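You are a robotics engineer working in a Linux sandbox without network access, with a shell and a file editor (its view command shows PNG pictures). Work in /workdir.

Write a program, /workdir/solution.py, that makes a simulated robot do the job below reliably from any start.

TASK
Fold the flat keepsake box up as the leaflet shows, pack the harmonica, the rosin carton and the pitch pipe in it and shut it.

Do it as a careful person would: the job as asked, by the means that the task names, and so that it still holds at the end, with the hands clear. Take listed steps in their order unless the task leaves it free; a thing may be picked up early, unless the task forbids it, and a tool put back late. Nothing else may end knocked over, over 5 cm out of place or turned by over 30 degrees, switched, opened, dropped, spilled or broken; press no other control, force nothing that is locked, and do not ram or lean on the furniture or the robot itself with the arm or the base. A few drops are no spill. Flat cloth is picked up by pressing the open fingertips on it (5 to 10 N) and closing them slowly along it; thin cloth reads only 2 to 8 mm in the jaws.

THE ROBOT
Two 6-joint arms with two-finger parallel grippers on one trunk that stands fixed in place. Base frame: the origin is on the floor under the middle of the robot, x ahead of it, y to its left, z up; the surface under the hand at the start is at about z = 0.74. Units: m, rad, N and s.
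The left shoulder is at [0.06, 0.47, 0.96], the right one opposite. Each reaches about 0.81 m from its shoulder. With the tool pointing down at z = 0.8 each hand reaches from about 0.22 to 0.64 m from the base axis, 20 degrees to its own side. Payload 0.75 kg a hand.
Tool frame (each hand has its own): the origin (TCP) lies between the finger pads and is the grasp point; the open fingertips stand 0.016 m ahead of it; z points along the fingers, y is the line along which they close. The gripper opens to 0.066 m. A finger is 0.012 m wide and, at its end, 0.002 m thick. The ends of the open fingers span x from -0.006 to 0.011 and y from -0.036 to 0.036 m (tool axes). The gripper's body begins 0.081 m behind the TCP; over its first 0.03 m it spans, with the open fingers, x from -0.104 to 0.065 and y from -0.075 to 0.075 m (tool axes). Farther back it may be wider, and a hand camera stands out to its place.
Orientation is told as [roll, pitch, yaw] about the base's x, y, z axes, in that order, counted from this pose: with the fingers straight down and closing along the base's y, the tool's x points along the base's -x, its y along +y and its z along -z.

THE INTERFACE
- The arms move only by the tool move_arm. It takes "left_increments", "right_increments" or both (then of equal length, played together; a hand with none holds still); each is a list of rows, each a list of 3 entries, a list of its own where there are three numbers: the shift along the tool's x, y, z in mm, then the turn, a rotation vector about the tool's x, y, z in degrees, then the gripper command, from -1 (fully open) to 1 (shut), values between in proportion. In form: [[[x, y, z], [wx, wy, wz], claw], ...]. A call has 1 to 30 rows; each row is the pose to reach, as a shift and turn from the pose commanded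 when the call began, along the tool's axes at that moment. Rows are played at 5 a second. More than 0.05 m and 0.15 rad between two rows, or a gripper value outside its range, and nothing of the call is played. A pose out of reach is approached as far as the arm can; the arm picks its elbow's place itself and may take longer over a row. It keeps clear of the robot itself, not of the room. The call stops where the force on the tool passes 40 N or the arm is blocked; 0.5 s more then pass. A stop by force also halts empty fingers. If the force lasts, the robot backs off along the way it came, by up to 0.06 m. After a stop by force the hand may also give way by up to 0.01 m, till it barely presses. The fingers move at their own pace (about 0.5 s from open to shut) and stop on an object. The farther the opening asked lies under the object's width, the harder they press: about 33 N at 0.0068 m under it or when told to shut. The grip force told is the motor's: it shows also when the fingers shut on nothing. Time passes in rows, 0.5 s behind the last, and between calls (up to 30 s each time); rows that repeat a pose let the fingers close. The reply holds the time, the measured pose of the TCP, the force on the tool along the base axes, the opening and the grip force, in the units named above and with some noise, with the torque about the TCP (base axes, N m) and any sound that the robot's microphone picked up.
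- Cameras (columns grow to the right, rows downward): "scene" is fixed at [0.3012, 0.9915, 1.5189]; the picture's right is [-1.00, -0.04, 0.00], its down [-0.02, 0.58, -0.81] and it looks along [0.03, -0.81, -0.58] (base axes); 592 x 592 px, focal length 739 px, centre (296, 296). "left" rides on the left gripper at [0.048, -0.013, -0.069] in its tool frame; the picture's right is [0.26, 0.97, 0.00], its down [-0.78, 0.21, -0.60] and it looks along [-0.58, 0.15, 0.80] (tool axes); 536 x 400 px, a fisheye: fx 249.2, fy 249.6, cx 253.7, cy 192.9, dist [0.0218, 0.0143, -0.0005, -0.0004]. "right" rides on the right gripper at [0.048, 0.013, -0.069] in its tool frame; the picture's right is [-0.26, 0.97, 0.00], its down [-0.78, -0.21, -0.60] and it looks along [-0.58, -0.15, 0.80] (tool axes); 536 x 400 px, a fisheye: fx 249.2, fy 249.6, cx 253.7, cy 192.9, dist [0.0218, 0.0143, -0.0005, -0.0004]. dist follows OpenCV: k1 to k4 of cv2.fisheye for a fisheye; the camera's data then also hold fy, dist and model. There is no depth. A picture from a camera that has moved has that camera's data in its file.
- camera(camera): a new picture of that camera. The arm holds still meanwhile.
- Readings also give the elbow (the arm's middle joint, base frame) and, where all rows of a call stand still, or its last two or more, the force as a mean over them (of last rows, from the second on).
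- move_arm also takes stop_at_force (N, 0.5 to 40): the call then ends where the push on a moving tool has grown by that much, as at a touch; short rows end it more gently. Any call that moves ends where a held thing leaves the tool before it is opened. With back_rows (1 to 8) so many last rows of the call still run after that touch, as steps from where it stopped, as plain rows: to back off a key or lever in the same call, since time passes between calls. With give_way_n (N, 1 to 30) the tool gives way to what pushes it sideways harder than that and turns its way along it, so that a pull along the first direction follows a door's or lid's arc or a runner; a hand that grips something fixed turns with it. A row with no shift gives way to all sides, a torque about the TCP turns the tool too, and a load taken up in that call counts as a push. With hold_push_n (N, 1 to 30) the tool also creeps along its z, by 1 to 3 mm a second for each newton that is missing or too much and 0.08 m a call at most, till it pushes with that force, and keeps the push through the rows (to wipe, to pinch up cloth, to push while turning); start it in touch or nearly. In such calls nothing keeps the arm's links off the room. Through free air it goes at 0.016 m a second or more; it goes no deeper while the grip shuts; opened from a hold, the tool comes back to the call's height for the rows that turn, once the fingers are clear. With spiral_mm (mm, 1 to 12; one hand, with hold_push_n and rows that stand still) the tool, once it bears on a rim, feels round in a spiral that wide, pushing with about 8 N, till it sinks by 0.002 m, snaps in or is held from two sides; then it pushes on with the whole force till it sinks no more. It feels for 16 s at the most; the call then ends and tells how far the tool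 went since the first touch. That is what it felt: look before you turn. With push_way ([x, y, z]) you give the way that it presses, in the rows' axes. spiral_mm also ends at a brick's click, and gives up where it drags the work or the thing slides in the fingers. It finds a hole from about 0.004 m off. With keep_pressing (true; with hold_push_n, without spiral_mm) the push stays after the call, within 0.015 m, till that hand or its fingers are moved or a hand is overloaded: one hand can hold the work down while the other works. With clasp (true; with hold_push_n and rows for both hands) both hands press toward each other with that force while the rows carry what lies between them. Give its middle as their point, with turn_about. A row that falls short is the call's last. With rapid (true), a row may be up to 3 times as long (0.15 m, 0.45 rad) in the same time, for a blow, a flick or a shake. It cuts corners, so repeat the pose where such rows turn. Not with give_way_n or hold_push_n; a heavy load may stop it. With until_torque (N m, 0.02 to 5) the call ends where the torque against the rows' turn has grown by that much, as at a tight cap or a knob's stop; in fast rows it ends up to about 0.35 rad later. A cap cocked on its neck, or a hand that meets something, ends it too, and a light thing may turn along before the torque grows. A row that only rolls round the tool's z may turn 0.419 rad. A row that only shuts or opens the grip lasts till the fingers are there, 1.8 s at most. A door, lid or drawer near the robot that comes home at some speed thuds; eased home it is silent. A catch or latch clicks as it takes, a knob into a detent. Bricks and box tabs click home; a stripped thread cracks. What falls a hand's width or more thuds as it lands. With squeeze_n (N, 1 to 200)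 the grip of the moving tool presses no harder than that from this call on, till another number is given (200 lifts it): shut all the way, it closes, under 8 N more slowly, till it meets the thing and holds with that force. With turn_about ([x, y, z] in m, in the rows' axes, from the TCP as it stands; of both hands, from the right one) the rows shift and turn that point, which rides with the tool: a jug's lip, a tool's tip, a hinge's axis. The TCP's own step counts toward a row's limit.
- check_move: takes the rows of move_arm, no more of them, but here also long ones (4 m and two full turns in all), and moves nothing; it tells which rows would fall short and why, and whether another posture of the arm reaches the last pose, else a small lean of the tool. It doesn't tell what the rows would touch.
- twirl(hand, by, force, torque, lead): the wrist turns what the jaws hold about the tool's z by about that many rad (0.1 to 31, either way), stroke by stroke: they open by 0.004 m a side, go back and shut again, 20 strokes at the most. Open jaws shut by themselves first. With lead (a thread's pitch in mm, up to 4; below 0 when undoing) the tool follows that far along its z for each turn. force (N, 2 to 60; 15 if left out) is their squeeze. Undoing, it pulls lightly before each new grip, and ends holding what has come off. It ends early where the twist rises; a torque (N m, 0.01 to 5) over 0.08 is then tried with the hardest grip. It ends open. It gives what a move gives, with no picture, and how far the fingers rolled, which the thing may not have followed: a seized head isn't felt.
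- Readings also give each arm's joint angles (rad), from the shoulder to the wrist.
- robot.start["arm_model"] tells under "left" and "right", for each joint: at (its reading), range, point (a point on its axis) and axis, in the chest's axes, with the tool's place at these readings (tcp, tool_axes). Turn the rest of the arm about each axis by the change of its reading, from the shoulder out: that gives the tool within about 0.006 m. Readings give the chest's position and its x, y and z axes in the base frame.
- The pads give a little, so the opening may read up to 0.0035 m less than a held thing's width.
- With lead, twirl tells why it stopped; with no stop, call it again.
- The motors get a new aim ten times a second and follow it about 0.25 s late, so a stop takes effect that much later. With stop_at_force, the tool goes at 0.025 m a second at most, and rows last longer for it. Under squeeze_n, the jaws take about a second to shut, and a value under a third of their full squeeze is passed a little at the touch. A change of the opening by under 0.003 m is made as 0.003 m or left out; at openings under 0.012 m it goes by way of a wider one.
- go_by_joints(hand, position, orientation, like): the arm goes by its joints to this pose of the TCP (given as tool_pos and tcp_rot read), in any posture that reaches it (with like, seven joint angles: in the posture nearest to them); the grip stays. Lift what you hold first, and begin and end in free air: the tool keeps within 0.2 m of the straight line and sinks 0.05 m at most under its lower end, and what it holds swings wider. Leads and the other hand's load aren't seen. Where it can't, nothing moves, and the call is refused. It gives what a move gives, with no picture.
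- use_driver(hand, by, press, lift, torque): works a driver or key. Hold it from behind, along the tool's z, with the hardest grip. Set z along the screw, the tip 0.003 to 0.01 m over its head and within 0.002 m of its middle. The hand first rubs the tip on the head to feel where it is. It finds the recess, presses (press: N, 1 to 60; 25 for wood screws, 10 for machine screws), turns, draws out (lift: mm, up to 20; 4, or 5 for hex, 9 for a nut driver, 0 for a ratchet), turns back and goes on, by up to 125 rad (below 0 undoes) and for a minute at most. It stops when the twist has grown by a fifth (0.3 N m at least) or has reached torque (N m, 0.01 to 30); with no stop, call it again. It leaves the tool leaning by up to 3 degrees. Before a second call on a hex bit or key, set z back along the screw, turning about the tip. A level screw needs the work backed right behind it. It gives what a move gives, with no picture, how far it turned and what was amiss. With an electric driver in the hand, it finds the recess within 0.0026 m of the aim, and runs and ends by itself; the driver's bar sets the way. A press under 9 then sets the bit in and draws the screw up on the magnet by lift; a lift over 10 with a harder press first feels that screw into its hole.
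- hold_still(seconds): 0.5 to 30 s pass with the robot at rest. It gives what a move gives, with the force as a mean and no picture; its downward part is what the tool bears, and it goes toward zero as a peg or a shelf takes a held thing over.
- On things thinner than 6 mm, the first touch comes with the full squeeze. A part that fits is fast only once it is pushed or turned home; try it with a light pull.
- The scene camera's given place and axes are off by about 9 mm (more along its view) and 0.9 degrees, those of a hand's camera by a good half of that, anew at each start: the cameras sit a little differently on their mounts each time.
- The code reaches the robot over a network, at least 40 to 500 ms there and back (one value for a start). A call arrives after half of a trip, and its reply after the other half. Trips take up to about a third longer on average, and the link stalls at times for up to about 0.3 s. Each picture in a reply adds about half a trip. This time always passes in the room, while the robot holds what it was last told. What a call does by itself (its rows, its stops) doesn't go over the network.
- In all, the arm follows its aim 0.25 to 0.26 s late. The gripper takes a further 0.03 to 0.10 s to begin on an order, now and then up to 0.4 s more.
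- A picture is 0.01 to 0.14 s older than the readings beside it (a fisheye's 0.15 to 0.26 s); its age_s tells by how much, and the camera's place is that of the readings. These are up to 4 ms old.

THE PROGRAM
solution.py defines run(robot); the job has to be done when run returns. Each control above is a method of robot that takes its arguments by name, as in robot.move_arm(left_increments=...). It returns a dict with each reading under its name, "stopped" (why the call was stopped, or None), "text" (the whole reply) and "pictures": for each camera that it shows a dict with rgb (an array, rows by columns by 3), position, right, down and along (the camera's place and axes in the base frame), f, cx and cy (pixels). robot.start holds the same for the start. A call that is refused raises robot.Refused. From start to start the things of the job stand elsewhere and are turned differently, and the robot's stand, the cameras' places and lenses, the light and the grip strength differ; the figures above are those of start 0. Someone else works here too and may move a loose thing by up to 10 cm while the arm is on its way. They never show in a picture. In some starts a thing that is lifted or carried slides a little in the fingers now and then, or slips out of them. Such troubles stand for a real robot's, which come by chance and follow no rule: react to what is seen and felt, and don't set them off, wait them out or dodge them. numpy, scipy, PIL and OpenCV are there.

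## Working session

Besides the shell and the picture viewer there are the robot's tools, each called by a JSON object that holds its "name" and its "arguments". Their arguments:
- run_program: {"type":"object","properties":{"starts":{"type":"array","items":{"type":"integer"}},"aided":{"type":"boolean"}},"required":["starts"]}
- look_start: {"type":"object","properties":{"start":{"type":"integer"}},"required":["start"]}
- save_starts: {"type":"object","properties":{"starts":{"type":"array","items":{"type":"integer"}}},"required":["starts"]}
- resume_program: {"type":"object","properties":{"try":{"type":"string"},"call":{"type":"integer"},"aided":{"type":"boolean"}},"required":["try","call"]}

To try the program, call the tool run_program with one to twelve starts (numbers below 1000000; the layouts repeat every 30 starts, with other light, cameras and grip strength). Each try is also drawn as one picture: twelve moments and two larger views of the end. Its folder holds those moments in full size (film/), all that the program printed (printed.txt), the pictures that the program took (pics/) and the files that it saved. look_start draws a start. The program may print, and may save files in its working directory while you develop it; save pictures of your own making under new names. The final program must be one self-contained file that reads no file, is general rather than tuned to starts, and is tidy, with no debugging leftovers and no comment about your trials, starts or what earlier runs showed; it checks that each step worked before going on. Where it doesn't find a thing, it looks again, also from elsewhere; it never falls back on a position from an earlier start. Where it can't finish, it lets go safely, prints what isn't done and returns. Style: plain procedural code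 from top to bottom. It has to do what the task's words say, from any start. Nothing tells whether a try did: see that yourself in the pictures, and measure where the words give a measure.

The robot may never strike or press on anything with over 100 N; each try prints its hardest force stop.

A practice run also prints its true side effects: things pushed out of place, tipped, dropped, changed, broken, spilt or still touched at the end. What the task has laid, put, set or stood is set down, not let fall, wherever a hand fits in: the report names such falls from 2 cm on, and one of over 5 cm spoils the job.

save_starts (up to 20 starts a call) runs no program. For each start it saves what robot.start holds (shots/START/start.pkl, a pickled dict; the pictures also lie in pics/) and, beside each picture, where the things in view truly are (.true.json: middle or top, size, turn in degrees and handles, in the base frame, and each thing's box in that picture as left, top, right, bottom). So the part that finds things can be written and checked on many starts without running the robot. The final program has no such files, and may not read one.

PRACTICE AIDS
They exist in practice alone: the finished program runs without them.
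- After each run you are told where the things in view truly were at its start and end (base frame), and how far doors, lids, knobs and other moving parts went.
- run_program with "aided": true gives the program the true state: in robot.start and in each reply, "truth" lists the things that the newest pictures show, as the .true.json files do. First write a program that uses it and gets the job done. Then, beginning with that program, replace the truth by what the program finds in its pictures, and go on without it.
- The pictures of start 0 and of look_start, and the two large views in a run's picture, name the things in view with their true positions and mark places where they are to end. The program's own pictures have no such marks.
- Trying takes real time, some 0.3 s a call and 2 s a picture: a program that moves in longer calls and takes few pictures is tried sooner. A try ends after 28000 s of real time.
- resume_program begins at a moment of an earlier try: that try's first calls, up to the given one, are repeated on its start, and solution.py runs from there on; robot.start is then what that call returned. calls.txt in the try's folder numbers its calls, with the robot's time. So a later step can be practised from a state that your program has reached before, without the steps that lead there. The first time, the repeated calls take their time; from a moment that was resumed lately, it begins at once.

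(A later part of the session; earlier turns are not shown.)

{"name": "resume_program", "arguments": {"try": "041_start19", "call": 337, "aided": true}}

```text
start 19: the program crashed; ended at 759 s after 161 calls; force stops 0; side effects: flat box is still touched; flat box inner is still touched; picture: runs/043_start19/film.png
truly, at the start (base frame, m): flat keepsake box middle [0.386, -0.026, 0.741], turned 179.0 degrees; harmonica middle [0.341, 0.387, 0.749], turned -59.0 degrees; flat keepsake box inside top [0.386, -0.027, 0.743], turned 179.0 degrees; rosin carton middle [0.276, 0.246, 0.749], turned -162.0 degrees; pitch pipe middle [0.443, 0.278, 0.748], turned 76.0 degrees; flat keepsake box right side middle [0.269, -0.023, 0.741], turned to 0.0 degrees (shut 90.0, open 0.0); flat keepsake box right front ear middle [0.272, 0.1, 0.741], turned to -0.0 degrees (shut 90.0, open 0.0); flat keepsake box front wall middle [0.389, 0.097, 0.741], turned to -0.0 degrees (shut 90.0, open 0.0); flat keepsake box wall top middle [0.39, 0.125, 0.741], turned to -0.0 degrees (shut 90.0, open 0.0); flat keepsake box inner wall middle [0.39, 0.154, 0.741], turned to 0.0 degrees (shut 90.0, open 0.0); flat keepsake box right back ear middle [0.266, -0.144, 0.741], turned to 0.0 degrees (shut 90.0, open 0.0); flat keepsake box back wall middle [0.383, -0.148, 0.741], turned to -0.0 degrees (shut 90.0, open 0.0); flat keepsake box left side middle [0.503, -0.029, 0.741], turned to 0.0 degrees (shut 90.0, open 0.0); flat keepsake box left front ear middle [0.506, 0.094, 0.741], turned to -0.0 degrees (shut 90.0, open 0.0); flat keepsake box left back ear middle [0.5, -0.15, 0.741], turned to 0.0 degrees (shut 90.0, open 0.0); flat keepsake box right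 lid wing middle [0.272, -0.265, 0.741], turned to 0.0 degrees (shut 90.0, open 0.0)
truly, at the end (base frame, m): flat keepsake box middle [0.315, -0.16, 0.741], turned -179.0 degrees; harmonica middle [0.341, 0.387, 0.749], turned -59.0 degrees; flat keepsake box inside top [0.315, -0.162, 0.743], turned -179.0 degrees; rosin carton middle [0.276, 0.246, 0.749], turned -162.0 degrees; pitch pipe middle [0.443, 0.278, 0.748], turned 76.0 degrees; flat keepsake box inner wall middle [0.314, -0.08, 0.777], turned to 115.5 degrees (shut 90.0, open 0.0); flat keepsake box wall top middle [0.314, -0.065, 0.796], turned to 32.6 degrees (shut 90.0, open 0.0); flat keepsake box front wall middle [0.314, -0.064, 0.767], turned to 89.4 degrees (shut 90.0, open 0.0); flat keepsake box left back ear middle [0.381, -0.258, 0.769], turned to 78.9 degrees (shut 90.0, open 0.0); flat keepsake box back wall middle [0.316, -0.283, 0.741], turned to 0.0 degrees (shut 90.0, open 0.0); flat keepsake box left side middle [0.408, -0.159, 0.767], turned to 85.3 degrees (shut 90.0, open 0.0); flat keepsake box right side middle [0.221, -0.161, 0.767], turned to 85.3 degrees (shut 90.0, open 0.0); flat keepsake box lid middle [0.317, -0.4, 0.741], turned to -0.0 degrees (shut 90.0, open 0.0); flat keepsake box left lid wing middle [0.425, -0.402, 0.742], turned to 0.0 degrees (shut 90.0, open 0.0); flat keepsake box lid flap middle [0.319, -0.512, 0.742], turned to 0.0 degrees (shut 90.0, open 0.0); box leaflet middle [0.759, -0.119, 0.873], turned -92.0 degrees
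truly, parts that move: flat keepsake box right side turns from 90 (shut) to 0 (open) degrees: 0 at the start, 0 to 85.3 on the way, 85.3 at the end; flat keepsake box right front ear turns from 90 (shut) to 0 (open) degrees: -0 at the start, -0 to 91.4 on the way, 89.5 at the end; flat keepsake box front wall turns from 90 (shut) to 0 (open) degrees: -0 at the start, -0.1 to 90.6 on the way, 89.4 at the end; flat keepsake box wall top turns from 90 (shut) to 0 (open) degrees: -0 at the start, -0.1 to 32.6 on the way, 32.6 at the end; flat keepsake box inner wall turns from 90 (shut) to 0 (open) degrees: 0 at the start, -0.1 to 115.5 on the way, 115.5 at the end; flat keepsake box right back ear turns from 90 (shut) to 0 (open) degrees: 0 at the start, 0 to 79.1 on the way, 79 at the end; flat keepsake box back wall turns from 90 (shut) to 0 (open) degrees: -0 at the start, -0.3 to -0 on the way, 0 at the end; flat keepsake box left side turns from 90 (shut) to 0 (open) degrees: 0 at the start, 0 to 89.6 on the way, 85.3 at the end
7 f0 z26] iw=21 lbe=79 lfe=79 ls=84 rbe=79 rfe=79 rs=85 | [0.381, -0.256, 0.742] -178.0 0
end iw=21 lbe=79 lfe=79 ls=84 rbe=79 rfe=79 rs=85 | [0.381, -0.256, 0.742] -178.0 0
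shifted iw=21 lbe=79 lfe=79 ls=85 rbe=79 rfe=79 rs=84 | [0.316, -0.159, 0.742] -179.0 0
CHECKPOINT inner 463
CHECKPOINT pinned 471
7 35: 2 6 33 ears 79 79 sides 85 err [1.4 0.2 1.4] w0 f25 [-0.2, 4.0, -6.0] [0.315, -0.16, 0.741]
20 48: 12 11 44 ears 79 79 sides 85 err [ 1.4  0.9 -2. ] w0 f25 [0.3, 3.3, -1.3] [0.315, -0.16, 0.741]
36 48: 26 13 49 ears 79 79 sides 85 err [ 1.   1.4 -3.3] w10 f0 [-1.6, 5.7, -2.0] [0.315, -0.16, 0.741]
52 48: 47 11 45 ears 81 80 sides 83 err [-0.5  0.2  0.3] w21 f0 [-4.2, 10.3, 3.1] [0.315, -0.16, 0.741]
68 48: 63 11 44 ears 84 84 sides 81 err [-2.4 -0.4 -0. ] w32 f0 [-5.6, 10.0, 4.7] [0.315, -0.16, 0.741]
85 48: 81 10 43 ears 88 88 sides 81 err [-2.8 -1.7  0.7] w44 f1 [-4.7, 10.5, 4.7] [0.315, -0.16, 0.741]
90 60: 91 10 45 ears 91 91 sides 81 err [-2.8 -2.7  2.8] w48 f1 [-3.8, 8.2, 6.9] [0.315, -0.16, 0.741]
90 78: 90 13 60 ears 91 91 sides 81 err [-2.3 -3.7  2.6] w55 f2 [-3.2, 6.8, 7.4] [0.315, -0.16, 0.741]
90 96: 89 13 79 ears 89 90 sides 81 err [-2.2 -2.5  2.2] w59 f1 [-3.3, 6.3, 7.0] [0.315, -0.16, 0.741]
90 114: 89 11 103 ears 90 90 sides 82 err [-2.6 -0.7 -0.2] w50 f1 [-5.6, 10.5, 6.3] [0.315, -0.16, 0.741]
90 132: 91 12 108 ears 91 91 sides 82 err [-2.5 -3.9  5.7] w41 f1 [-5.7, 10.7, 9.5] [0.315, -0.16, 0.741]
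90 150: 90 19 113 ears 90 90 sides 83 err [-2.2 -5.4  8.9] w34 f20 [-6.0, 6.1, 11.0] [0.315, -0.16, 0.741]
90 168: 89 28 114 ears 90 90 sides 85 err [-2.5 -7.5 10. ] w28 f28 [-3.9, 4.6, 8.1] [0.315, -0.16, 0.741]
Traceback (most recent call last):
  File "solution.py", line 274, in run
    snap('scene'); roll('left'); ck('rolled'); h='left'
                   ~~~~^^^^^^^^
  File "solution.py", line 254, in roll
    rows=[row(*x) for x in way[i:i+3]]; r=play({h:rows},True,squeeze_n=30); p,R=true_pose(h)
                                          ~~~~^^^^^^^^^^^^^^^^^^^^^^^^^^^^
  File "solution.py", line 55, in play
    if not ok: raise Exception('unreachable %s %s %s'%(h,p*1000,qn))
               ^^^^^^^^^^^^^^^^^^^^^^^^^^^^^^^^^^^^^^^^^^^^^^^^^^^^^
Exception: unreachable left [317.1 -68.3 774.1] [ 1.2  1.2  0.5 -0.1  1.4  1.1]
```

```bash
cd /workdir; ls; ls dev; wc -l dev/*.py; cat dev/lib2.py
```

```text
dev
pics
runs
shots
solution.py
start0
v
avg.npy
calib.py
calres.pkl
chain.py
dry.py
e1.py
e10.py
e11.py
e12.py
e13.py
e14.py
e15.py
e16.py
e17.py
e18.py
e19.py
e2.py
e20.py
e21.py
e3.py
e4.py
e5.py
e6.py
e7.py
e8.py
e9.py
finger.py
kin.py
layouts.py
lib0.py
lib1.py
lib2.py
mont.py
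outline.py
plot.py
prim.py
rect.py
   95 dev/calib.py
   15 dev/chain.py
   32 dev/dry.py
   11 dev/e1.py
   18 dev/e10.py
   33 dev/e11.py
    6 dev/e12.py
    9 dev/e13.py
    9 dev/e14.py
   14 dev/e15.py
   19 dev/e16.py
   33 dev/e17.py
   32 dev/e18.py
   34 dev/e19.py
   21 dev/e2.py
   37 dev/e20.py
   32 dev/e21.py
   21 dev/e3.py
   20 dev/e4.py
   14 dev/e5.py
   30 dev/e6.py
   24 dev/e7.py
   37 dev/e8.py
   18 dev/e9.py
   66 dev/finger.py
   25 dev/kin.py
   21 dev/layouts.py
   55 dev/lib0.py
   49 dev/lib1.py
  131 dev/lib2.py
   16 dev/mont.py
   51 dev/outline.py
   14 dev/plot.py
  136 dev/prim.py
   14 dev/rect.py
 1192 total
import re, numpy as np, cv2, pickle, json, os, time
from scipy.spatial.transform import Rotation as Rot
np.set_printoptions(suppress=True, precision=1, linewidth=200)
R0 = np.diag([-1.0, 1.0, -1.0]); J=[0,1,3,4,5,6]; HANDS=('left','right')
DEAD=np.array([2.0,12.6,7.0,3.0,3.5,3.5])/1000; SAG=np.array([0,35,18,40,10,0])/1000
S = {}
KP=np.array([86,340,290,22,75,20.])
def rv(w):
    t=np.linalg.norm(w)
    if t<1e-12: return np.eye(3)
    k=w/t; K=np.array([[0,-k[2],k[1]],[k[2],0,-k[0]],[-k[1],k[0],0]]); return np.eye(3)+np.sin(t)*K+(1-np.cos(t))*K@K
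def rot(axis, deg):
    a = {'x':[1,0,0],'y':[0,1,0],'z':[0,0,1]}[axis] if isinstance(axis,str) else np.array(axis)/np.linalg.norm(axis)
    return rv(np.array(a,float)*np.radians(deg))
def logr(R): return Rot.from_matrix(R).as_rotvec()
def lean(az,tilt,yaw): return rot([-np.sin(np.radians(az)),np.cos(np.radians(az)),0],tilt)@rot('z',yaw)@R0
def model(m):
    o=np.array([0,0,0.96]); ax=np.array(m['axis'])[J]; ax/=np.linalg.norm(ax,axis=1)[:,None]
    return dict(at=np.array(m['at'])[J],pt=np.array(m['point'])[J]+o,ax=ax,tcp=np.array(m['tcp'])+o,R=Rot.from_matrix(np.array(m['tool_axes']).T).as_matrix(),rng=np.array(m['range'])[J])
def fk(m,q):
    R=np.eye(3); t=np.zeros(3); A=[];P=[]
    for i in range(6):
        A.append(R@m['ax'][i]); P.append(R@m['pt'][i]+t)
        Ri=rv(m['ax'][i]*(q[i]-m['at'][i])); t=t+R@(m['pt'][i]-Ri@m['pt'][i]); R=R@Ri
    p=R@m['tcp']+t; A=np.array(A);P=np.array(P)
    return p,R@m['R'],np.vstack([np.cross(A,p-P).T,A.T])
def ik(m,p,R,q):
    q=np.array(q,float)
    for i in range(40):
        pp,RR,Jc=fk(m,q); e=np.r_[p-pp,logr(R@RR.T)]
        if np.abs(e).max()<1e-5: break
        d=np.linalg.solve(Jc.T@Jc+1e-6*np.eye(6),Jc.T@e); q+=d*min(1,0.3/np.abs(d).max())
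    return q,np.abs(e).max()<1e-4 and (q>m['rng'][:,0]+0.03).all() and (q<m['rng'][:,1]-0.03).all() and q[2]>0.4
def read_pose(r, h): return np.array(r[h+'_tool_pos'],float), Rot.from_euler('xyz', r[h+'_tcp_rot']).as_matrix() @ R0
CAL={(0.386,"right"):([-0.7,-0.3,0.2,3.8,-1.3,-2.2],[-2.3,-5.9,-1.9],-0.7),(0.386,'left'):([-2.3,-0.3,-0.1,5.7,0.3,0.8],[-5,0,0.1],-0.8),
     (0.344,'right'):([0.5,-0.4,0.4,-0.3,-1.4,-0.6],[-0.3,-2.7,-3.1],-0.6),(0.344,'left'):([-0.3,0.3,-0.1,0.7,0.1,0.2],[-1.3,0.3,2.2],-0.2)}
def init(robot,start):
    S['robot']=robot; S['log']=[]; S['last']=robot.start
    st=pickle.load(open('/workdir/shots/%d/start.pkl'%start,'rb')); key={19:0.386,16:0.344}[start]
    for h in HANDS:
        m=model(st['arm_model'][h]); c=CAL[key,h]
        a=S[h]=dict(m=m,dq=np.radians(c[0]),base=np.array(c[1])/1000,side=np.zeros(6),bias=np.zeros(6),g=-1.0)
        a['q']=ik(m,*read_pose(robot.start,h),m['at'])[0]; a['qd']=a['q'].copy()
        p=np.array(robot.start[h+'_tool_pos']); a['cmd']=(p+[0,0,0.007],R0.copy()); a['aim']=true_pose(h)
def true_pose(h):
    a=S[h]; p,R,_=fk(a['m'],a['q']+a['dq']); return p+a['base'],R
def interp(a,b,t): return a[0]+(b[0]-a[0])*t, rv(logr(b[1]@a[1].T)*t)@a[1]
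def play(paths, free=False, **kw):
    n=max(len(v) for v in paths.values()); plan={}
    for h,v in paths.items():
        a=S[h]; out=[]; q=a['qd']; side=a['side'].copy(); last=a['cmd']
        for row in list(v)+[v[-1]]*(n-len(v)):
            p,R,g=row[:3]; F=np.array(row[3] if len(row)>3 else [0,0,0.]); at=row[4] if len(row)>4 else TIP
            qn,ok=ik(a['m'],p-a['base'],R,q+a['dq']); qn=qn-a['dq']
            if not ok: raise Exception('unreachable %s %s %s'%(h,p*1000,qn))
            side=np.clip(side+(qn-q)/0.0007,-1,1); q=qn
            Jc=fk(a['m'],q)[2]; e=(Jc[:3].T@F+Jc[3:].T@np.cross(R@at,F))/KP
            side=np.clip(side+(e-a.get('e',0*e))/0.002,-1,1); a['e']=e
            if F[2]<0:
                Jt=Jc[2]+np.cross(R@at,EZ)@Jc[3:]; fz=np.linalg.solve(Jc.T,KP*side*DEAD)[2]; e=e-Jt*fz*min(1,-F[2]/10)/KP
            pc,Rc,_=fk(a['m'],q+e+side*DEAD+SAG*Jc[2]+a['bias']); out.append((pc,Rc,g,q,side,(p,R)))
        plan[h]=out
    fine={h:[] for h in plan}
    for i in range(n):
        prev={h:(plan[h][i-1][:2] if i else S[h]['cmd']) for h in plan}
        k=int(max(max(np.linalg.norm(plan[h][i][0]-prev[h][0])/0.045,np.linalg.norm(logr(plan[h][i][1]@prev[h][1].T))/0.14) for h in plan))+1
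        for h in plan: fine[h]+=[interp(prev[h],plan[h][i],(j+1)/k)+plan[h][i][2:] for j in range(k)]
    plan=fine; n=len(fine[h])
    i=0
    while i<n:
        args={}
        for h,v in plan.items():
            p0,Rr=S[h]['cmd']; x=v[i]; k=int(max(np.linalg.norm(x[0]-p0)/0.047,np.linalg.norm(logr(x[1]@Rr.T))/0.145))
            assert k==0 or len(plan)==1
            if k: v[i:i]=[interp((p0,Rr),x,(j+1)/(k+1))+x[2:] for j in range(k)]; n+=k
            args[h+'_increments']=[[(Rr.T@(x[0]-p0)*1000).tolist(), np.degrees(logr(Rr.T@x[1])).tolist(), float(x[2])] for x in v[i:i+30]]
        r=S['robot'].move_arm(**args,**kw); S['last']=r
        for h in HANDS: S[h]['q']=ik(S[h]['m'],*read_pose(r,h),np.array(r[h+'_joint angles'])[J])[0]
        for h,v in plan.items():
            x=v[i:i+30][-1]; S[h].update(cmd=x[:2],g=x[2],qd=x[3],side=x[4],aim=x[5])
        if 'out of reach' in r['text']: raise Exception([l for l in r['text'].split('\n') if 'out of reach' in l])
        if r['stopped']:
            print('STOPPED',r['stopped'][:90],r[h+'_ft_force'])
            for h in plan: S[h].update(cmd=read_pose(r,h),qd=S[h]['q'].copy(),aim=true_pose(h))
            if 'held thing' in r['stopped'] and not S.get('carry'):
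                i=min(n-1,i+int(re.search(r'row (\d+)',r['stopped']).group(1))-1); continue
            break
        i+=30
    if 'sound' in r['text']: print([l for l in r['text'].split('\n') if 'sound' in l])
    if free:
        for h in plan:
            a=S[h]; a['bias']+=np.where(abs(a['side'])>0.99,a['qd']-a['q'],0)*0.8; a['qd']=a['q'].copy()
    return r
def line(a,b,g,step=0.025,turn=0.1):
    n=int(np.ceil(max(np.linalg.norm(b[0]-a[0])/step, np.linalg.norm(logr(b[1]@a[1].T))/turn,1)))
    return [interp(a,b,(i+1)/n)+(g,) for i in range(n)]
TIP=np.array([0.0037,0,0.016])
def path(h,ways,g=None,tip=TIP,step=0.025):
    a=S[h]; cur=(a['aim'][0]+a['aim'][1]@tip,a['aim'][1]); out=[]; g=a['g'] if g is None else g
    for w in ways:
        nxt=(np.array(w[0],float),cur[1] if w[1] is None else w[1]); g=w[2] if len(w)>2 else g
        out+=line(cur,nxt,g,step); cur=nxt
    return [(p-R@tip,R,g) for p,R,g in out]
def go(h,p,R=None,g=None,tip=TIP,step=0.025,hold=0,free=False,**kw):
    pa=path(h,[(p,R)],g,tip,step); return play({h:pa+[pa[-1]]*hold},free,**kw)
def settle(h,n=2):
    for i in range(n): play({h:[S[h]['aim']+(S[h]['g'],)]*2},True)
def show(h,tag=''):
    p,R=true_pose(h); a=S[h]; r=S['last']
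    print(tag,h[0],'err',(p-a['aim'][0])*1000,np.degrees(logr(R@a['aim'][1].T)),'F',r[h+'_ft_force'],'w',r[h+'_grip_width'])
def truth(r=None):
    return {x['name'].replace('flat keepsake box ',''):x for x in (r or S['last']).get('truth',[])}
def snap(c):
    r=S['robot'].camera(camera=c); r['reading']=S['last']; r['true']={h:true_pose(h) for h in HANDS}; S['log'].append(r); return r
def angles(r=None):
    t=truth(r); b=t.get('flat keepsake box',{})
    return ' '.join('%s=%.0f'%(''.join(w[0] for w in k.split()) if ' ' in k else k,v['now']) for k,v in sorted(t.items()) if abs(v.get('now',0))>0.5)+' | %s %s %s'%(b.get('centre'),b.get('yaw'),b.get('tilt'))
def dump(): pickle.dump(S['log'],open('log.pkl','wb'))

def press(h,N,n=4,d=(0,0,-1)):
    a=S[h]; return play({h:[a['aim']+(a['g'],np.array(d)*N*(i+1)/n) for i in range(n)]})
def say(*a):
    with open('notes.txt','a') as f: print(*a,file=f)
def tippos(h,tip=TIP): p,R=true_pose(h); return p+R@tip
EZ=np.array([0,0,1.])
def frame():
    b=truth()['flat keepsake box']; c=np.array(b['centre']); th=b['yaw']-180; c[2]=0.74
    return (lambda u,v,z: c+rot('z',th)@[u,v,z]),th
def down(y): return np.array([np.cross(y,-EZ),y,-EZ]).T
def width(h): return S['last'][h+'_grip_width']
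def stay(h,g,n=3,F=(0,0,0),**kw): return play({h:[S[h]['aim']+(g,np.array(F,float))]*n},**kw)
```

```bash
cd /workdir; cat dev/prim.py; cat dev/e14.py
```

```text
def claw(w): return float(np.clip(1-w/0.033,-1,1))
def tipat(s,w): return np.array([0.0037,s*w/2,0.016])
def ang(name): return ang('inner wall')+ang('wall top') if name=='inner' else truth().get(name,{}).get('now',np.nan)
def ff(h): return S['last'][h+'_finger_force']
def liftoff(h,dz=0.08):
    go(h,tippos(h)+[0,0,0.008],step=0.003); go(h,tippos(h)+[0,0,dz])
def drag(h,c1,th1,at=(0,-0.04),N=16):
    B,th=frame(); R=lambda t: down(rot('z',t)@[0,1,0]); P=B(*at,0.003)
    travel(h,P+[0,0,0.06],R(th),-1); go(h,P+[0,0,0.012],free=True); settle(h,1); go(h,P,step=0.004); press(h,N)
    P0=tippos(h); P1=np.r_[c1,0.743]+rot('z',th1)@[*at,0]+(P0-P)*[1,1,0]; d=P1-P; L=np.linalg.norm(d); n=int(max(L/0.012,abs(th1-th)/3,2))+1
    F=-EZ*N+d/L*0.35*N
    play({h:[(P+d*k-R(th+(th1-th)*k)@TIP,R(th+(th1-th)*k),-1,F) for k in np.linspace(0,1,n+1)]}); show(h,'drag'); print(angles())
    liftoff(h); print(angles(snap(h)))
sn=lambda a: np.sin(np.radians(a)); cs=lambda a: np.cos(np.radians(a))
def solve(h,p,R):
    a=S[h]; m=a['m']; d=p-R[:,2]*0.2-m['pt'][0]
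    for q6 in (0,2,-2):
        q,ok=ik(m,p-a['base'],R,[np.arctan2(d[1],d[0])*m['ax'][0][2]+m['at'][0]-np.arctan2(*(m['tcp']-m['pt'][0])[1::-1])*m['ax'][0][2],0.5,1.3,0,1.3,q6])
        q[5]=(q[5]+np.pi)%(2*np.pi)-np.pi; q,ok=ik(m,p-a['base'],R,q)
        if ok and q[4]>0.1 and abs(q[3])<2: return q
    raise Exception('no solution %s %s %s'%(h,p*1000,q))
def travel(h,p,R,g=None,tip=TIP,clear=0.83):
    a=S[h]; g=a['g'] if g is None else g; p=np.array(p,float); here=tippos(h,tip); z=max(clear,here[2],p[2])
    rows=path(h,[(np.r_[here[:2],z],None)],a['g'],tip); q0=ik(a['m'],rows[-1][0]-a['base'],rows[-1][1],a['qd']+a['dq'])[0]; top=np.r_[p[:2],z]; q1=solve(h,top-R@tip,R)
    n=int(np.abs((q1-q0)*[1.5,1.5,1.5,1,1,1]).max()/0.12)+1
    for k in np.arange(1,n+1)/n:
        pp,RR,_=fk(a['m'],q0+(q1-q0)*k); pp=pp+a['base']; pp[2]=max(pp[2],z-(RR@tip)[2]); rows.append((pp,RR,g))
    rows+=[(x-R@tip,RR,g) for x,RR,g in line((top,R),(p,R),g)]
    return play({h:rows},True)
def bear(h,rows,T=27,**kw):
    a=S[h]; r=play({h:[(p,R,g,F-EZ*a['N'],at) for p,R,g,F,at in rows]},**kw)
    a['N']=np.clip(a['N']+(-5 if r['stopped'] and 'force' in r['stopped'] else np.clip(0.7*min(T-r[h+'_ft_force'][2],34-np.linalg.norm(r[h+'_ft_force'])),-7,7)),5,50)
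    return abs(T-r[h+'_ft_force'][2])<4
def stroke(h,hinge,nrm,s,W,rest,amax,name,tmax=50,first=False,dmax=0.046):
    B,th=frame(); P=B(*hinge,0.003); n=rot('z',th)@[*nrm,0]
    RR=lambda t: rot(np.cross(n,EZ),t)@down(s*n)
    row=lambda t,w,g=None,A=0,D=0: (Q-n*D+EZ*0.002*sn(max(t,0))-RR(t)@tipat(-s,w),RR(t),claw(w if g is None else g),-n*A,tipat(-s,w))
    st=lambda: ' [a%.0f in%.0f c%.0f w%.0f f%.0f z%.0f]'%(ang(name),(tippos(h,tipat(-s,width(h)))-frame()[0](*hinge,0.003))@n*1000,(frame()[0](*hinge,0.003)-P)@n*1000,width(h)*1000,ff(h),S['last'][h+'_ft_force'][2])
    d=min(dmax,W-0.005,0.066-W*cs(rest)-0.003*sn(rest)-0.006); Q=P-n*d; w=0.066; out=tipat(s,w); inn=tipat(-s,w); t=0; msg='%s rest %.0f d %.0f'%(name,rest,d*1000); S[h]['N']=22
    travel(h,Q+[0,0,0.06],RR(0),-1,inn,0.80)
    if rest<8:
        E=Q+n*w; E[2]=0.74; t=-6
        go(h,E+[0,0,0.012],RR(t),g=-1,tip=out,free=True); settle(h,1)
        go(h,E,tip=out,step=0.004); play({h:[(E-RR(t)@out,RR(t),-1,-EZ*x,out) for x in (6,12,18,24)]}); z0=tippos(h,out)[2]; Q[2]=z0+0.003; t=-2.2
        for i in range(12):
            firm=bear(h,[row(t,w)]*2); e=(tippos(h,out)[2]-z0)*1000
            if 0.25<e<0.9 and firm: break
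            t+=0.4 if e<=0.25 else (0.55-e)/1.15
    else:
        go(h,Q+[0,0,0.008],RR(0),g=-1,tip=inn,step=0.008,free=True); go(h,Q,tip=inn,step=0.004); press(h,16)
        for i in range(5):
            if bear(h,[row(t,w)]*2): break
    Q[2]=tippos(h,inn)[2]; msg+=st(); t0=t; moved=0.006
    low=lambda t: d*cs(t)+0.003+W*cs(min(86+6*(t>=tmax),amax-t))
    for i in range(40):
        w=width(h); done=w<low(t)+0.002 or (moved<0.0007 and w<0.0655)
        if done and t>=tmax: break
        if rest<20 and t>t0 and moved>0.005: msg+=' LOST'; break
        ts=[t]*2
        if done or t>t0: ts=np.linspace(t,min(tmax,t+6),4)[1:]; t=ts[-1]
        aim=max(w-0.008,low(t)); bear(h,[row(x,max(aim,w-moved),aim) for x in ts],squeeze_n=11 if rest<25 else 15); moved=max(w-width(h),0)
        if t==tmax or 23<t<29: msg+=' t%d'%t+st()
    w=width(h); D=0
    if d>0.03:
        end=(d*sn(180-amax)+0.003)/sn(180-amax+t)
        for i in range(8):
            x=max(end,w-0.005); bear(h,[row(t,y,A=5,D=D) for y in np.linspace(w,x,3)],squeeze_n=30); w=x
            o=tippos(h,tipat(s,width(h)))-P; o=np.array([o@n,o[2]-(Q[2]-P[2])]); a=np.degrees(np.arctan2(o[1],o[0])+np.arcsin(0.003/np.hypot(*o))); msg+=' a~%.0f r%.0f'%(a,np.hypot(*o)*1000)+st()
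            if a>amax-1: break
            if x==end: D+=0.001; end-=0.003
    Q=tippos(h,tipat(-s,width(h)))-EZ*0.002*sn(t); w=width(h); t1=min(t,12); S[h]['N']=20
    bear(h,[row(t+(t1-t)*x,min(0.066,w+0.004+(0.066-w)*x)) for x in np.linspace(0,1,12)[1:]])
    go(h,tippos(h,inn)+[0,0,0.008],tip=inn,step=0.003); go(h,tippos(h,inn)+[0,0,0.07],tip=inn); print(msg,angles())
def pump(h,hinge,nrm,s,W,goal,name,amax=None,**kw):
    amax=amax or goal/0.66+20
    for k in range(9):
        rest=ang(name)
        if rest>goal-4: break
        stroke(h,hinge,nrm,s,W,rest,amax,name,first=k==0,**kw); snap(h)
    print('end',angles())

def shift(h,c1,th1,su=1,v=0.0):
    B,th=frame(); a=ang('left side' if su>0 else 'right side'); u=su*(0.093+0.03*cs(a)); z=0.032
    R=lambda t: down(rot('z',t)@[-1,0,0]); P=B(u,v,z)
    travel(h,P+[0,0,0.05],R(th),claw(0.045)); go(h,P,step=0.012,free=True); settle(h,1); stay(h,1,5,squeeze_n=12)
    P1=np.r_[c1,0.74]+rot('z',th1)@[u,v,z]; go(h,P1,R(th1),step=0.012,free=True); settle(h,1); stay(h,claw(0.03),3); go(h,P1+[0,0,0.05]); print('shifted',angles(snap(h)))
def pin(h,u,v,R,T=16):
    B,th=frame(); P=B(u,v,0.003)
    travel(h,P+[0,0,0.04],R,1); go(h,P+[0,0,0.012],free=True); settle(h,1); go(h,P+[0,0,0.001],step=0.004); press(h,12); S[h]['N']=16; a=S[h]['aim']
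    for i in range(5):
        if bear(h,[a+(1,0*EZ,TIP)]*2,T): break
def reachable(h,poses):
    try: q=solve(h,poses[0][0]-poses[0][1]@TIP,poses[0][1])
    except Exception: return False
    for p,R in poses:
        q,ok=ik(S[h]['m'],p-R@TIP,R,q)
        if not ok or abs(q[5])>2.95: return False
    return True
def ear(h,su,sv,bmax=152):
    B,th=frame(); side='left' if su>0 else 'right'; name=side+(' front' if sv>0 else ' back')+' ear'; b0=ang(name); sa=ang(side+' side')
    U=rot('z',th)@[su,0,0]; V=rot('z',th)@[0,sv,0]; H=B(su*(0.0915+0.04*cs(sa)),sv*0.0932,0.031)
    def pose(b,s):
        d=V*cs(b)-U*sn(b); return H+d*0.038-U*0.04*cs(sa)*min(1,b/60),down(s*np.cross(EZ,d))
    bs=np.linspace(b0,bmax,int((bmax-b0)/7)+2)
    s=[s for s in (1,-1) if reachable(h,[pose(b,s) for b in bs])][0]; p,R=pose(b0,s)
    travel(h,p+EZ*0.04,R,claw(0.04),clear=0.815); go(h,p,step=0.012,free=True); settle(h,1); stay(h,1,4,squeeze_n=30); msg='%s %.0f s%d w%.1f'%(name,b0,s,width(h)*1000)
    def st():
        p,R=true_pose(h); y=s*R[:,1]; d=np.cross(y,EZ); return ' [%.0f/%.0f side%.0f w%.1f e%s]'%(ang(name),np.degrees(np.arctan2(-d@U,d@V)),ang(side+' side'),width(h)*1000,(p-S[h]['aim'][0])*1000)
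    for part in np.array_split(bs,3):
        play({h:path(h,[pose(b,s) for b in part])}); msg+=st()
    play({h:path(h,[pose(b,s) for b in np.linspace(bmax,88,9)])}); stay(h,claw(0.02),2); go(h,pose(88,s)[0]+EZ*0.04); print(msg,angles())
e2=lambda a: np.array([cs(a),sn(a)])
def roll(h,s=1):
    B,th=frame(); V=rot('z',th)@[0,1,0]; O=B(0,0.0967,0.0015); X=lambda p: O+V*p[0]+EZ*p[1]; f0=ang('inner'); g0=ang('front wall')
    RR=lambda lam: rot(np.cross(EZ,V),lam)@down(s*V)
    def row(h1,f,dv=0):
        psi=h1+f; E=0.051*e2(h1)+0.0067*e2(h1+f*0.4)+0.0492*e2(psi); T=E-0.012*e2(max(psi,75))+0.003*e2(max(psi,75)-90)+[dv,0]
        lam=np.clip((262-psi)*0.55,0,40); w=np.clip((0.003-T[0])/cs(lam),0.010,0.066) if h1>=88 else np.clip((psi-70)*0.0007,0,0.05)
        return X(T)-RR(lam)@tipat(-s,w),RR(lam),claw(w),(V*cs(psi+90)+EZ*sn(psi+90))*3*(dv==0),tipat(-s,w)
    p,R,g,F,at=row(g0,f0,0.015); travel(h,p+R@TIP+EZ*0.04+V*0.01,R,1); go(h,p+R@TIP,step=0.01,free=True); settle(h,1); bias=S[h]['bias'].copy()
    way=[(g0+14*k,f0+27*k) for k in (0,0.25,0.5,0.75,1)]+[(x,f0+27) for x in np.linspace(g0+20,90,14)]+[(90,x) for x in np.arange(f0+33,180,6)]+[(90,180)]
    for i in range(0,len(way),3):
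        rows=[row(*x) for x in way[i:i+3]]; r=play({h:rows},True,squeeze_n=30); p,R=true_pose(h)
        print('%.0f %.0f:'%way[i:i+3][-1],'%.0f %.0f %.0f'%(ang('front wall'),ang('wall top'),ang('inner wall')),'ears %.0f %.0f sides %.0f'%(ang('left front ear'),ang('right front ear'),ang('left side')),'err',(p-S[h]['aim'][0])*1000,'w%.0f f%.0f'%(width(h)*1000,ff(h)),r[h+'_ft_force'],truth()['flat keepsake box']['centre'])
        if i%9==0: snap(h); snap('scene')
    stay(h,1,5); print(angles(),width(h)); snap(h); S[h]['bias']=bias
class Count:
    def __init__(s,robot,n=0): s.r=robot; s.n=n; s.start=robot.start
    def __getattr__(s,k):
        f=getattr(s.r,k)
        def g(**kw): s.n+=1; return f(**kw)
        return g
def ck(name):
    pickle.dump(({k:v for k,v in S.items() if k not in('robot','log')},S['robot'].n),open('ck_%s.pkl'%name,'wb')); print('CHECKPOINT',name,S['robot'].n)
def resume(robot,run,name):
    st,n=pickle.load(open('/workdir/runs/%s/ck_%s.pkl'%(run,name),'rb')); S.update(st); S['robot']=Count(robot,n); S['log']=[]
def run(robot):
    resume(robot,'041_start19','ears'); h='right'
    liftoff('left'); go('left',[0.35,0.15,0.95])
    pump(h,(0,0.151),(0,1),1,0.0526,20,'inner',amax=62,tmax=47)
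    shift(h,(0.31,-0.15),0); ck('inner')
    B,th=frame(); pin(h,0,-0.03,rot('x',30)@down(np.array([-1.,0,0])),22); ck('pinned')
    snap('scene'); roll('left'); ck('rolled'); h='left'
    stay(h,claw(0.035),3); go(h,tippos(h)+[0,0,0.06]); print(angles(snap(h)))
    snap('scene'); dump()
```

```bash
cd /workdir; cat runs/043_start19/printed.txt | tail -40; ls runs/043_start19/pics | tail -30; ls runs/043_start19/film; ls start0/pics
```

```text
inner rest 0 d 7 [a0 in-6 c0 w66 f0 z24] t27 [a31 in-6 c-0 w56 f8 z26] t47 [a2 in-6 c-0 w56 f0 z27] iw=1 lbe=79 lfe=79 ls=84 rbe=79 rfe=79 rs=85 wt=1 | [0.379, -0.253, 0.742] -179.0 0
inner rest 2 d 7 [a2 in-5 c0 w66 f0 z25] t26 [a33 in-5 c-1 w56 f10 z26] t47 [a6 in-6 c-1 w56 f0 z25] iw=5 lbe=79 lfe=79 ls=84 rbe=79 rfe=79 rs=85 wt=1 | [0.38, -0.254, 0.742] -179.0 0
inner rest 6 d 7 [a6 in-4 c0 w66 f0 z26] t26 [a36 in-3 c-1 w54 f7 z26] t47 [a10 in-3 c-1 w55 f0 z25] iw=9 lbe=79 lfe=79 ls=84 rbe=79 rfe=79 rs=85 wt=1 | [0.381, -0.254, 0.742] -179.0 0
inner rest 10 d 8 [a10 in-6 c0 w65 f1 z25] t24 [a36 in-7 c0 w56 f10 z26] t47 [a15 in-7 c-0 w57 f0 z27] iw=14 lbe=79 lfe=79 ls=84 rbe=79 rfe=79 rs=85 | [0.382, -0.254, 0.742] -178.0 0
inner rest 15 d 8 [a15 in-9 c0 w66 f1 z26] t24 [a42 in-9 c-1 w57 f9 z25] t47 [a21 in-9 c-1 w57 f0 z26] iw=21 lbe=79 lfe=79 ls=84 rbe=79 rfe=79 rs=85 | [0.381, -0.256, 0.742] -178.0 0
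end iw=21 lbe=79 lfe=79 ls=84 rbe=79 rfe=79 rs=85 | [0.381, -0.256, 0.742] -178.0 0
shifted iw=21 lbe=79 lfe=79 ls=85 rbe=79 rfe=79 rs=84 | [0.316, -0.159, 0.742] -179.0 0
CHECKPOINT inner 463
CHECKPOINT pinned 471
7 35: 2 6 33 ears 79 79 sides 85 err [1.4 0.2 1.4] w0 f25 [-0.2, 4.0, -6.0] [0.315, -0.16, 0.741]
20 48: 12 11 44 ears 79 79 sides 85 err [ 1.4  0.9 -2. ] w0 f25 [0.3, 3.3, -1.3] [0.315, -0.16, 0.741]
36 48: 26 13 49 ears 79 79 sides 85 err [ 1.   1.4 -3.3] w10 f0 [-1.6, 5.7, -2.0] [0.315, -0.16, 0.741]
52 48: 47 11 45 ears 81 80 sides 83 err [-0.5  0.2  0.3] w21 f0 [-4.2, 10.3, 3.1] [0.315, -0.16, 0.741]
68 48: 63 11 44 ears 84 84 sides 81 err [-2.4 -0.4 -0. ] w32 f0 [-5.6, 10.0, 4.7] [0.315, -0.16, 0.741]
85 48: 81 10 43 ears 88 88 sides 81 err [-2.8 -1.7  0.7] w44 f1 [-4.7, 10.5, 4.7] [0.315, -0.16, 0.741]
90 60: 91 10 45 ears 91 91 sides 81 err [-2.8 -2.7  2.8] w48 f1 [-3.8, 8.2, 6.9] [0.315, -0.16, 0.741]
90 78: 90 13 60 ears 91 91 sides 81 err [-2.3 -3.7  2.6] w55 f2 [-3.2, 6.8, 7.4] [0.315, -0.16, 0.741]
90 96: 89 13 79 ears 89 90 sides 81 err [-2.2 -2.5  2.2] w59 f1 [-3.3, 6.3, 7.0] [0.315, -0.16, 0.741]
90 114: 89 11 103 ears 90 90 sides 82 err [-2.6 -0.7 -0.2] w50 f1 [-5.6, 10.5, 6.3] [0.315, -0.16, 0.741]
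90 132: 91 12 108 ears 91 91 sides 82 err [-2.5 -3.9  5.7] w41 f1 [-5.7, 10.7, 9.5] [0.315, -0.16, 0.741]
90 150: 90 19 113 ears 90 90 sides 83 err [-2.2 -5.4  8.9] w34 f20 [-6.0, 6.1, 11.0] [0.315, -0.16, 0.741]
90 168: 89 28 114 ears 90 90 sides 85 err [-2.5 -7.5 10. ] w28 f28 [-3.9, 4.6, 8.1] [0.315, -0.16, 0.741]
Traceback (most recent call last):
  File "solution.py", line 274, in run
    snap('scene'); roll('left'); ck('rolled'); h='left'
                   ~~~~^^^^^^^^
  File "solution.py", line 254, in roll
    rows=[row(*x) for x in way[i:i+3]]; r=play({h:rows},True,squeeze_n=30); p,R=true_pose(h)
                                          ~~~~^^^^^^^^^^^^^^^^^^^^^^^^^^^^
  File "solution.py", line 55, in play
    if not ok: raise Exception('unreachable %s %s %s'%(h,p*1000,qn))
               ^^^^^^^^^^^^^^^^^^^^^^^^^^^^^^^^^^^^^^^^^^^^^^^^^^^^^
Exception: unreachable left [317.1 -68.3 774.1] [ 1.2  1.2  0.5 -0.1  1.4  1.1]
470_right.json
470_right.png
492_right.json
492_right.png
514_right.json
514_right.png
523_right.json
523_right.png
533_scene.json
533_scene.png
538_left.json
538_left.png
539_scene.json
539_scene.png
543_left.json
543_left.png
544_scene.json
544_scene.png
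548_left.json
548_left.png
549_scene.json
549_scene.png
553_left.json
553_left.png
554_scene.json
554_scene.png
558_left.json
558_left.png
559_scene.json
559_scene.png
00_532s.png
01_532s.png
02_591s.png
03_623s.png
04_657s.png
05_693s.png
06_732s.png
07_740s.png
08_745s.png
09_749s.png
10_759s.png
11_759s.png
000_left.json
000_left.png
000_right.json
000_right.png
000_scene.json
000_scene.png
```

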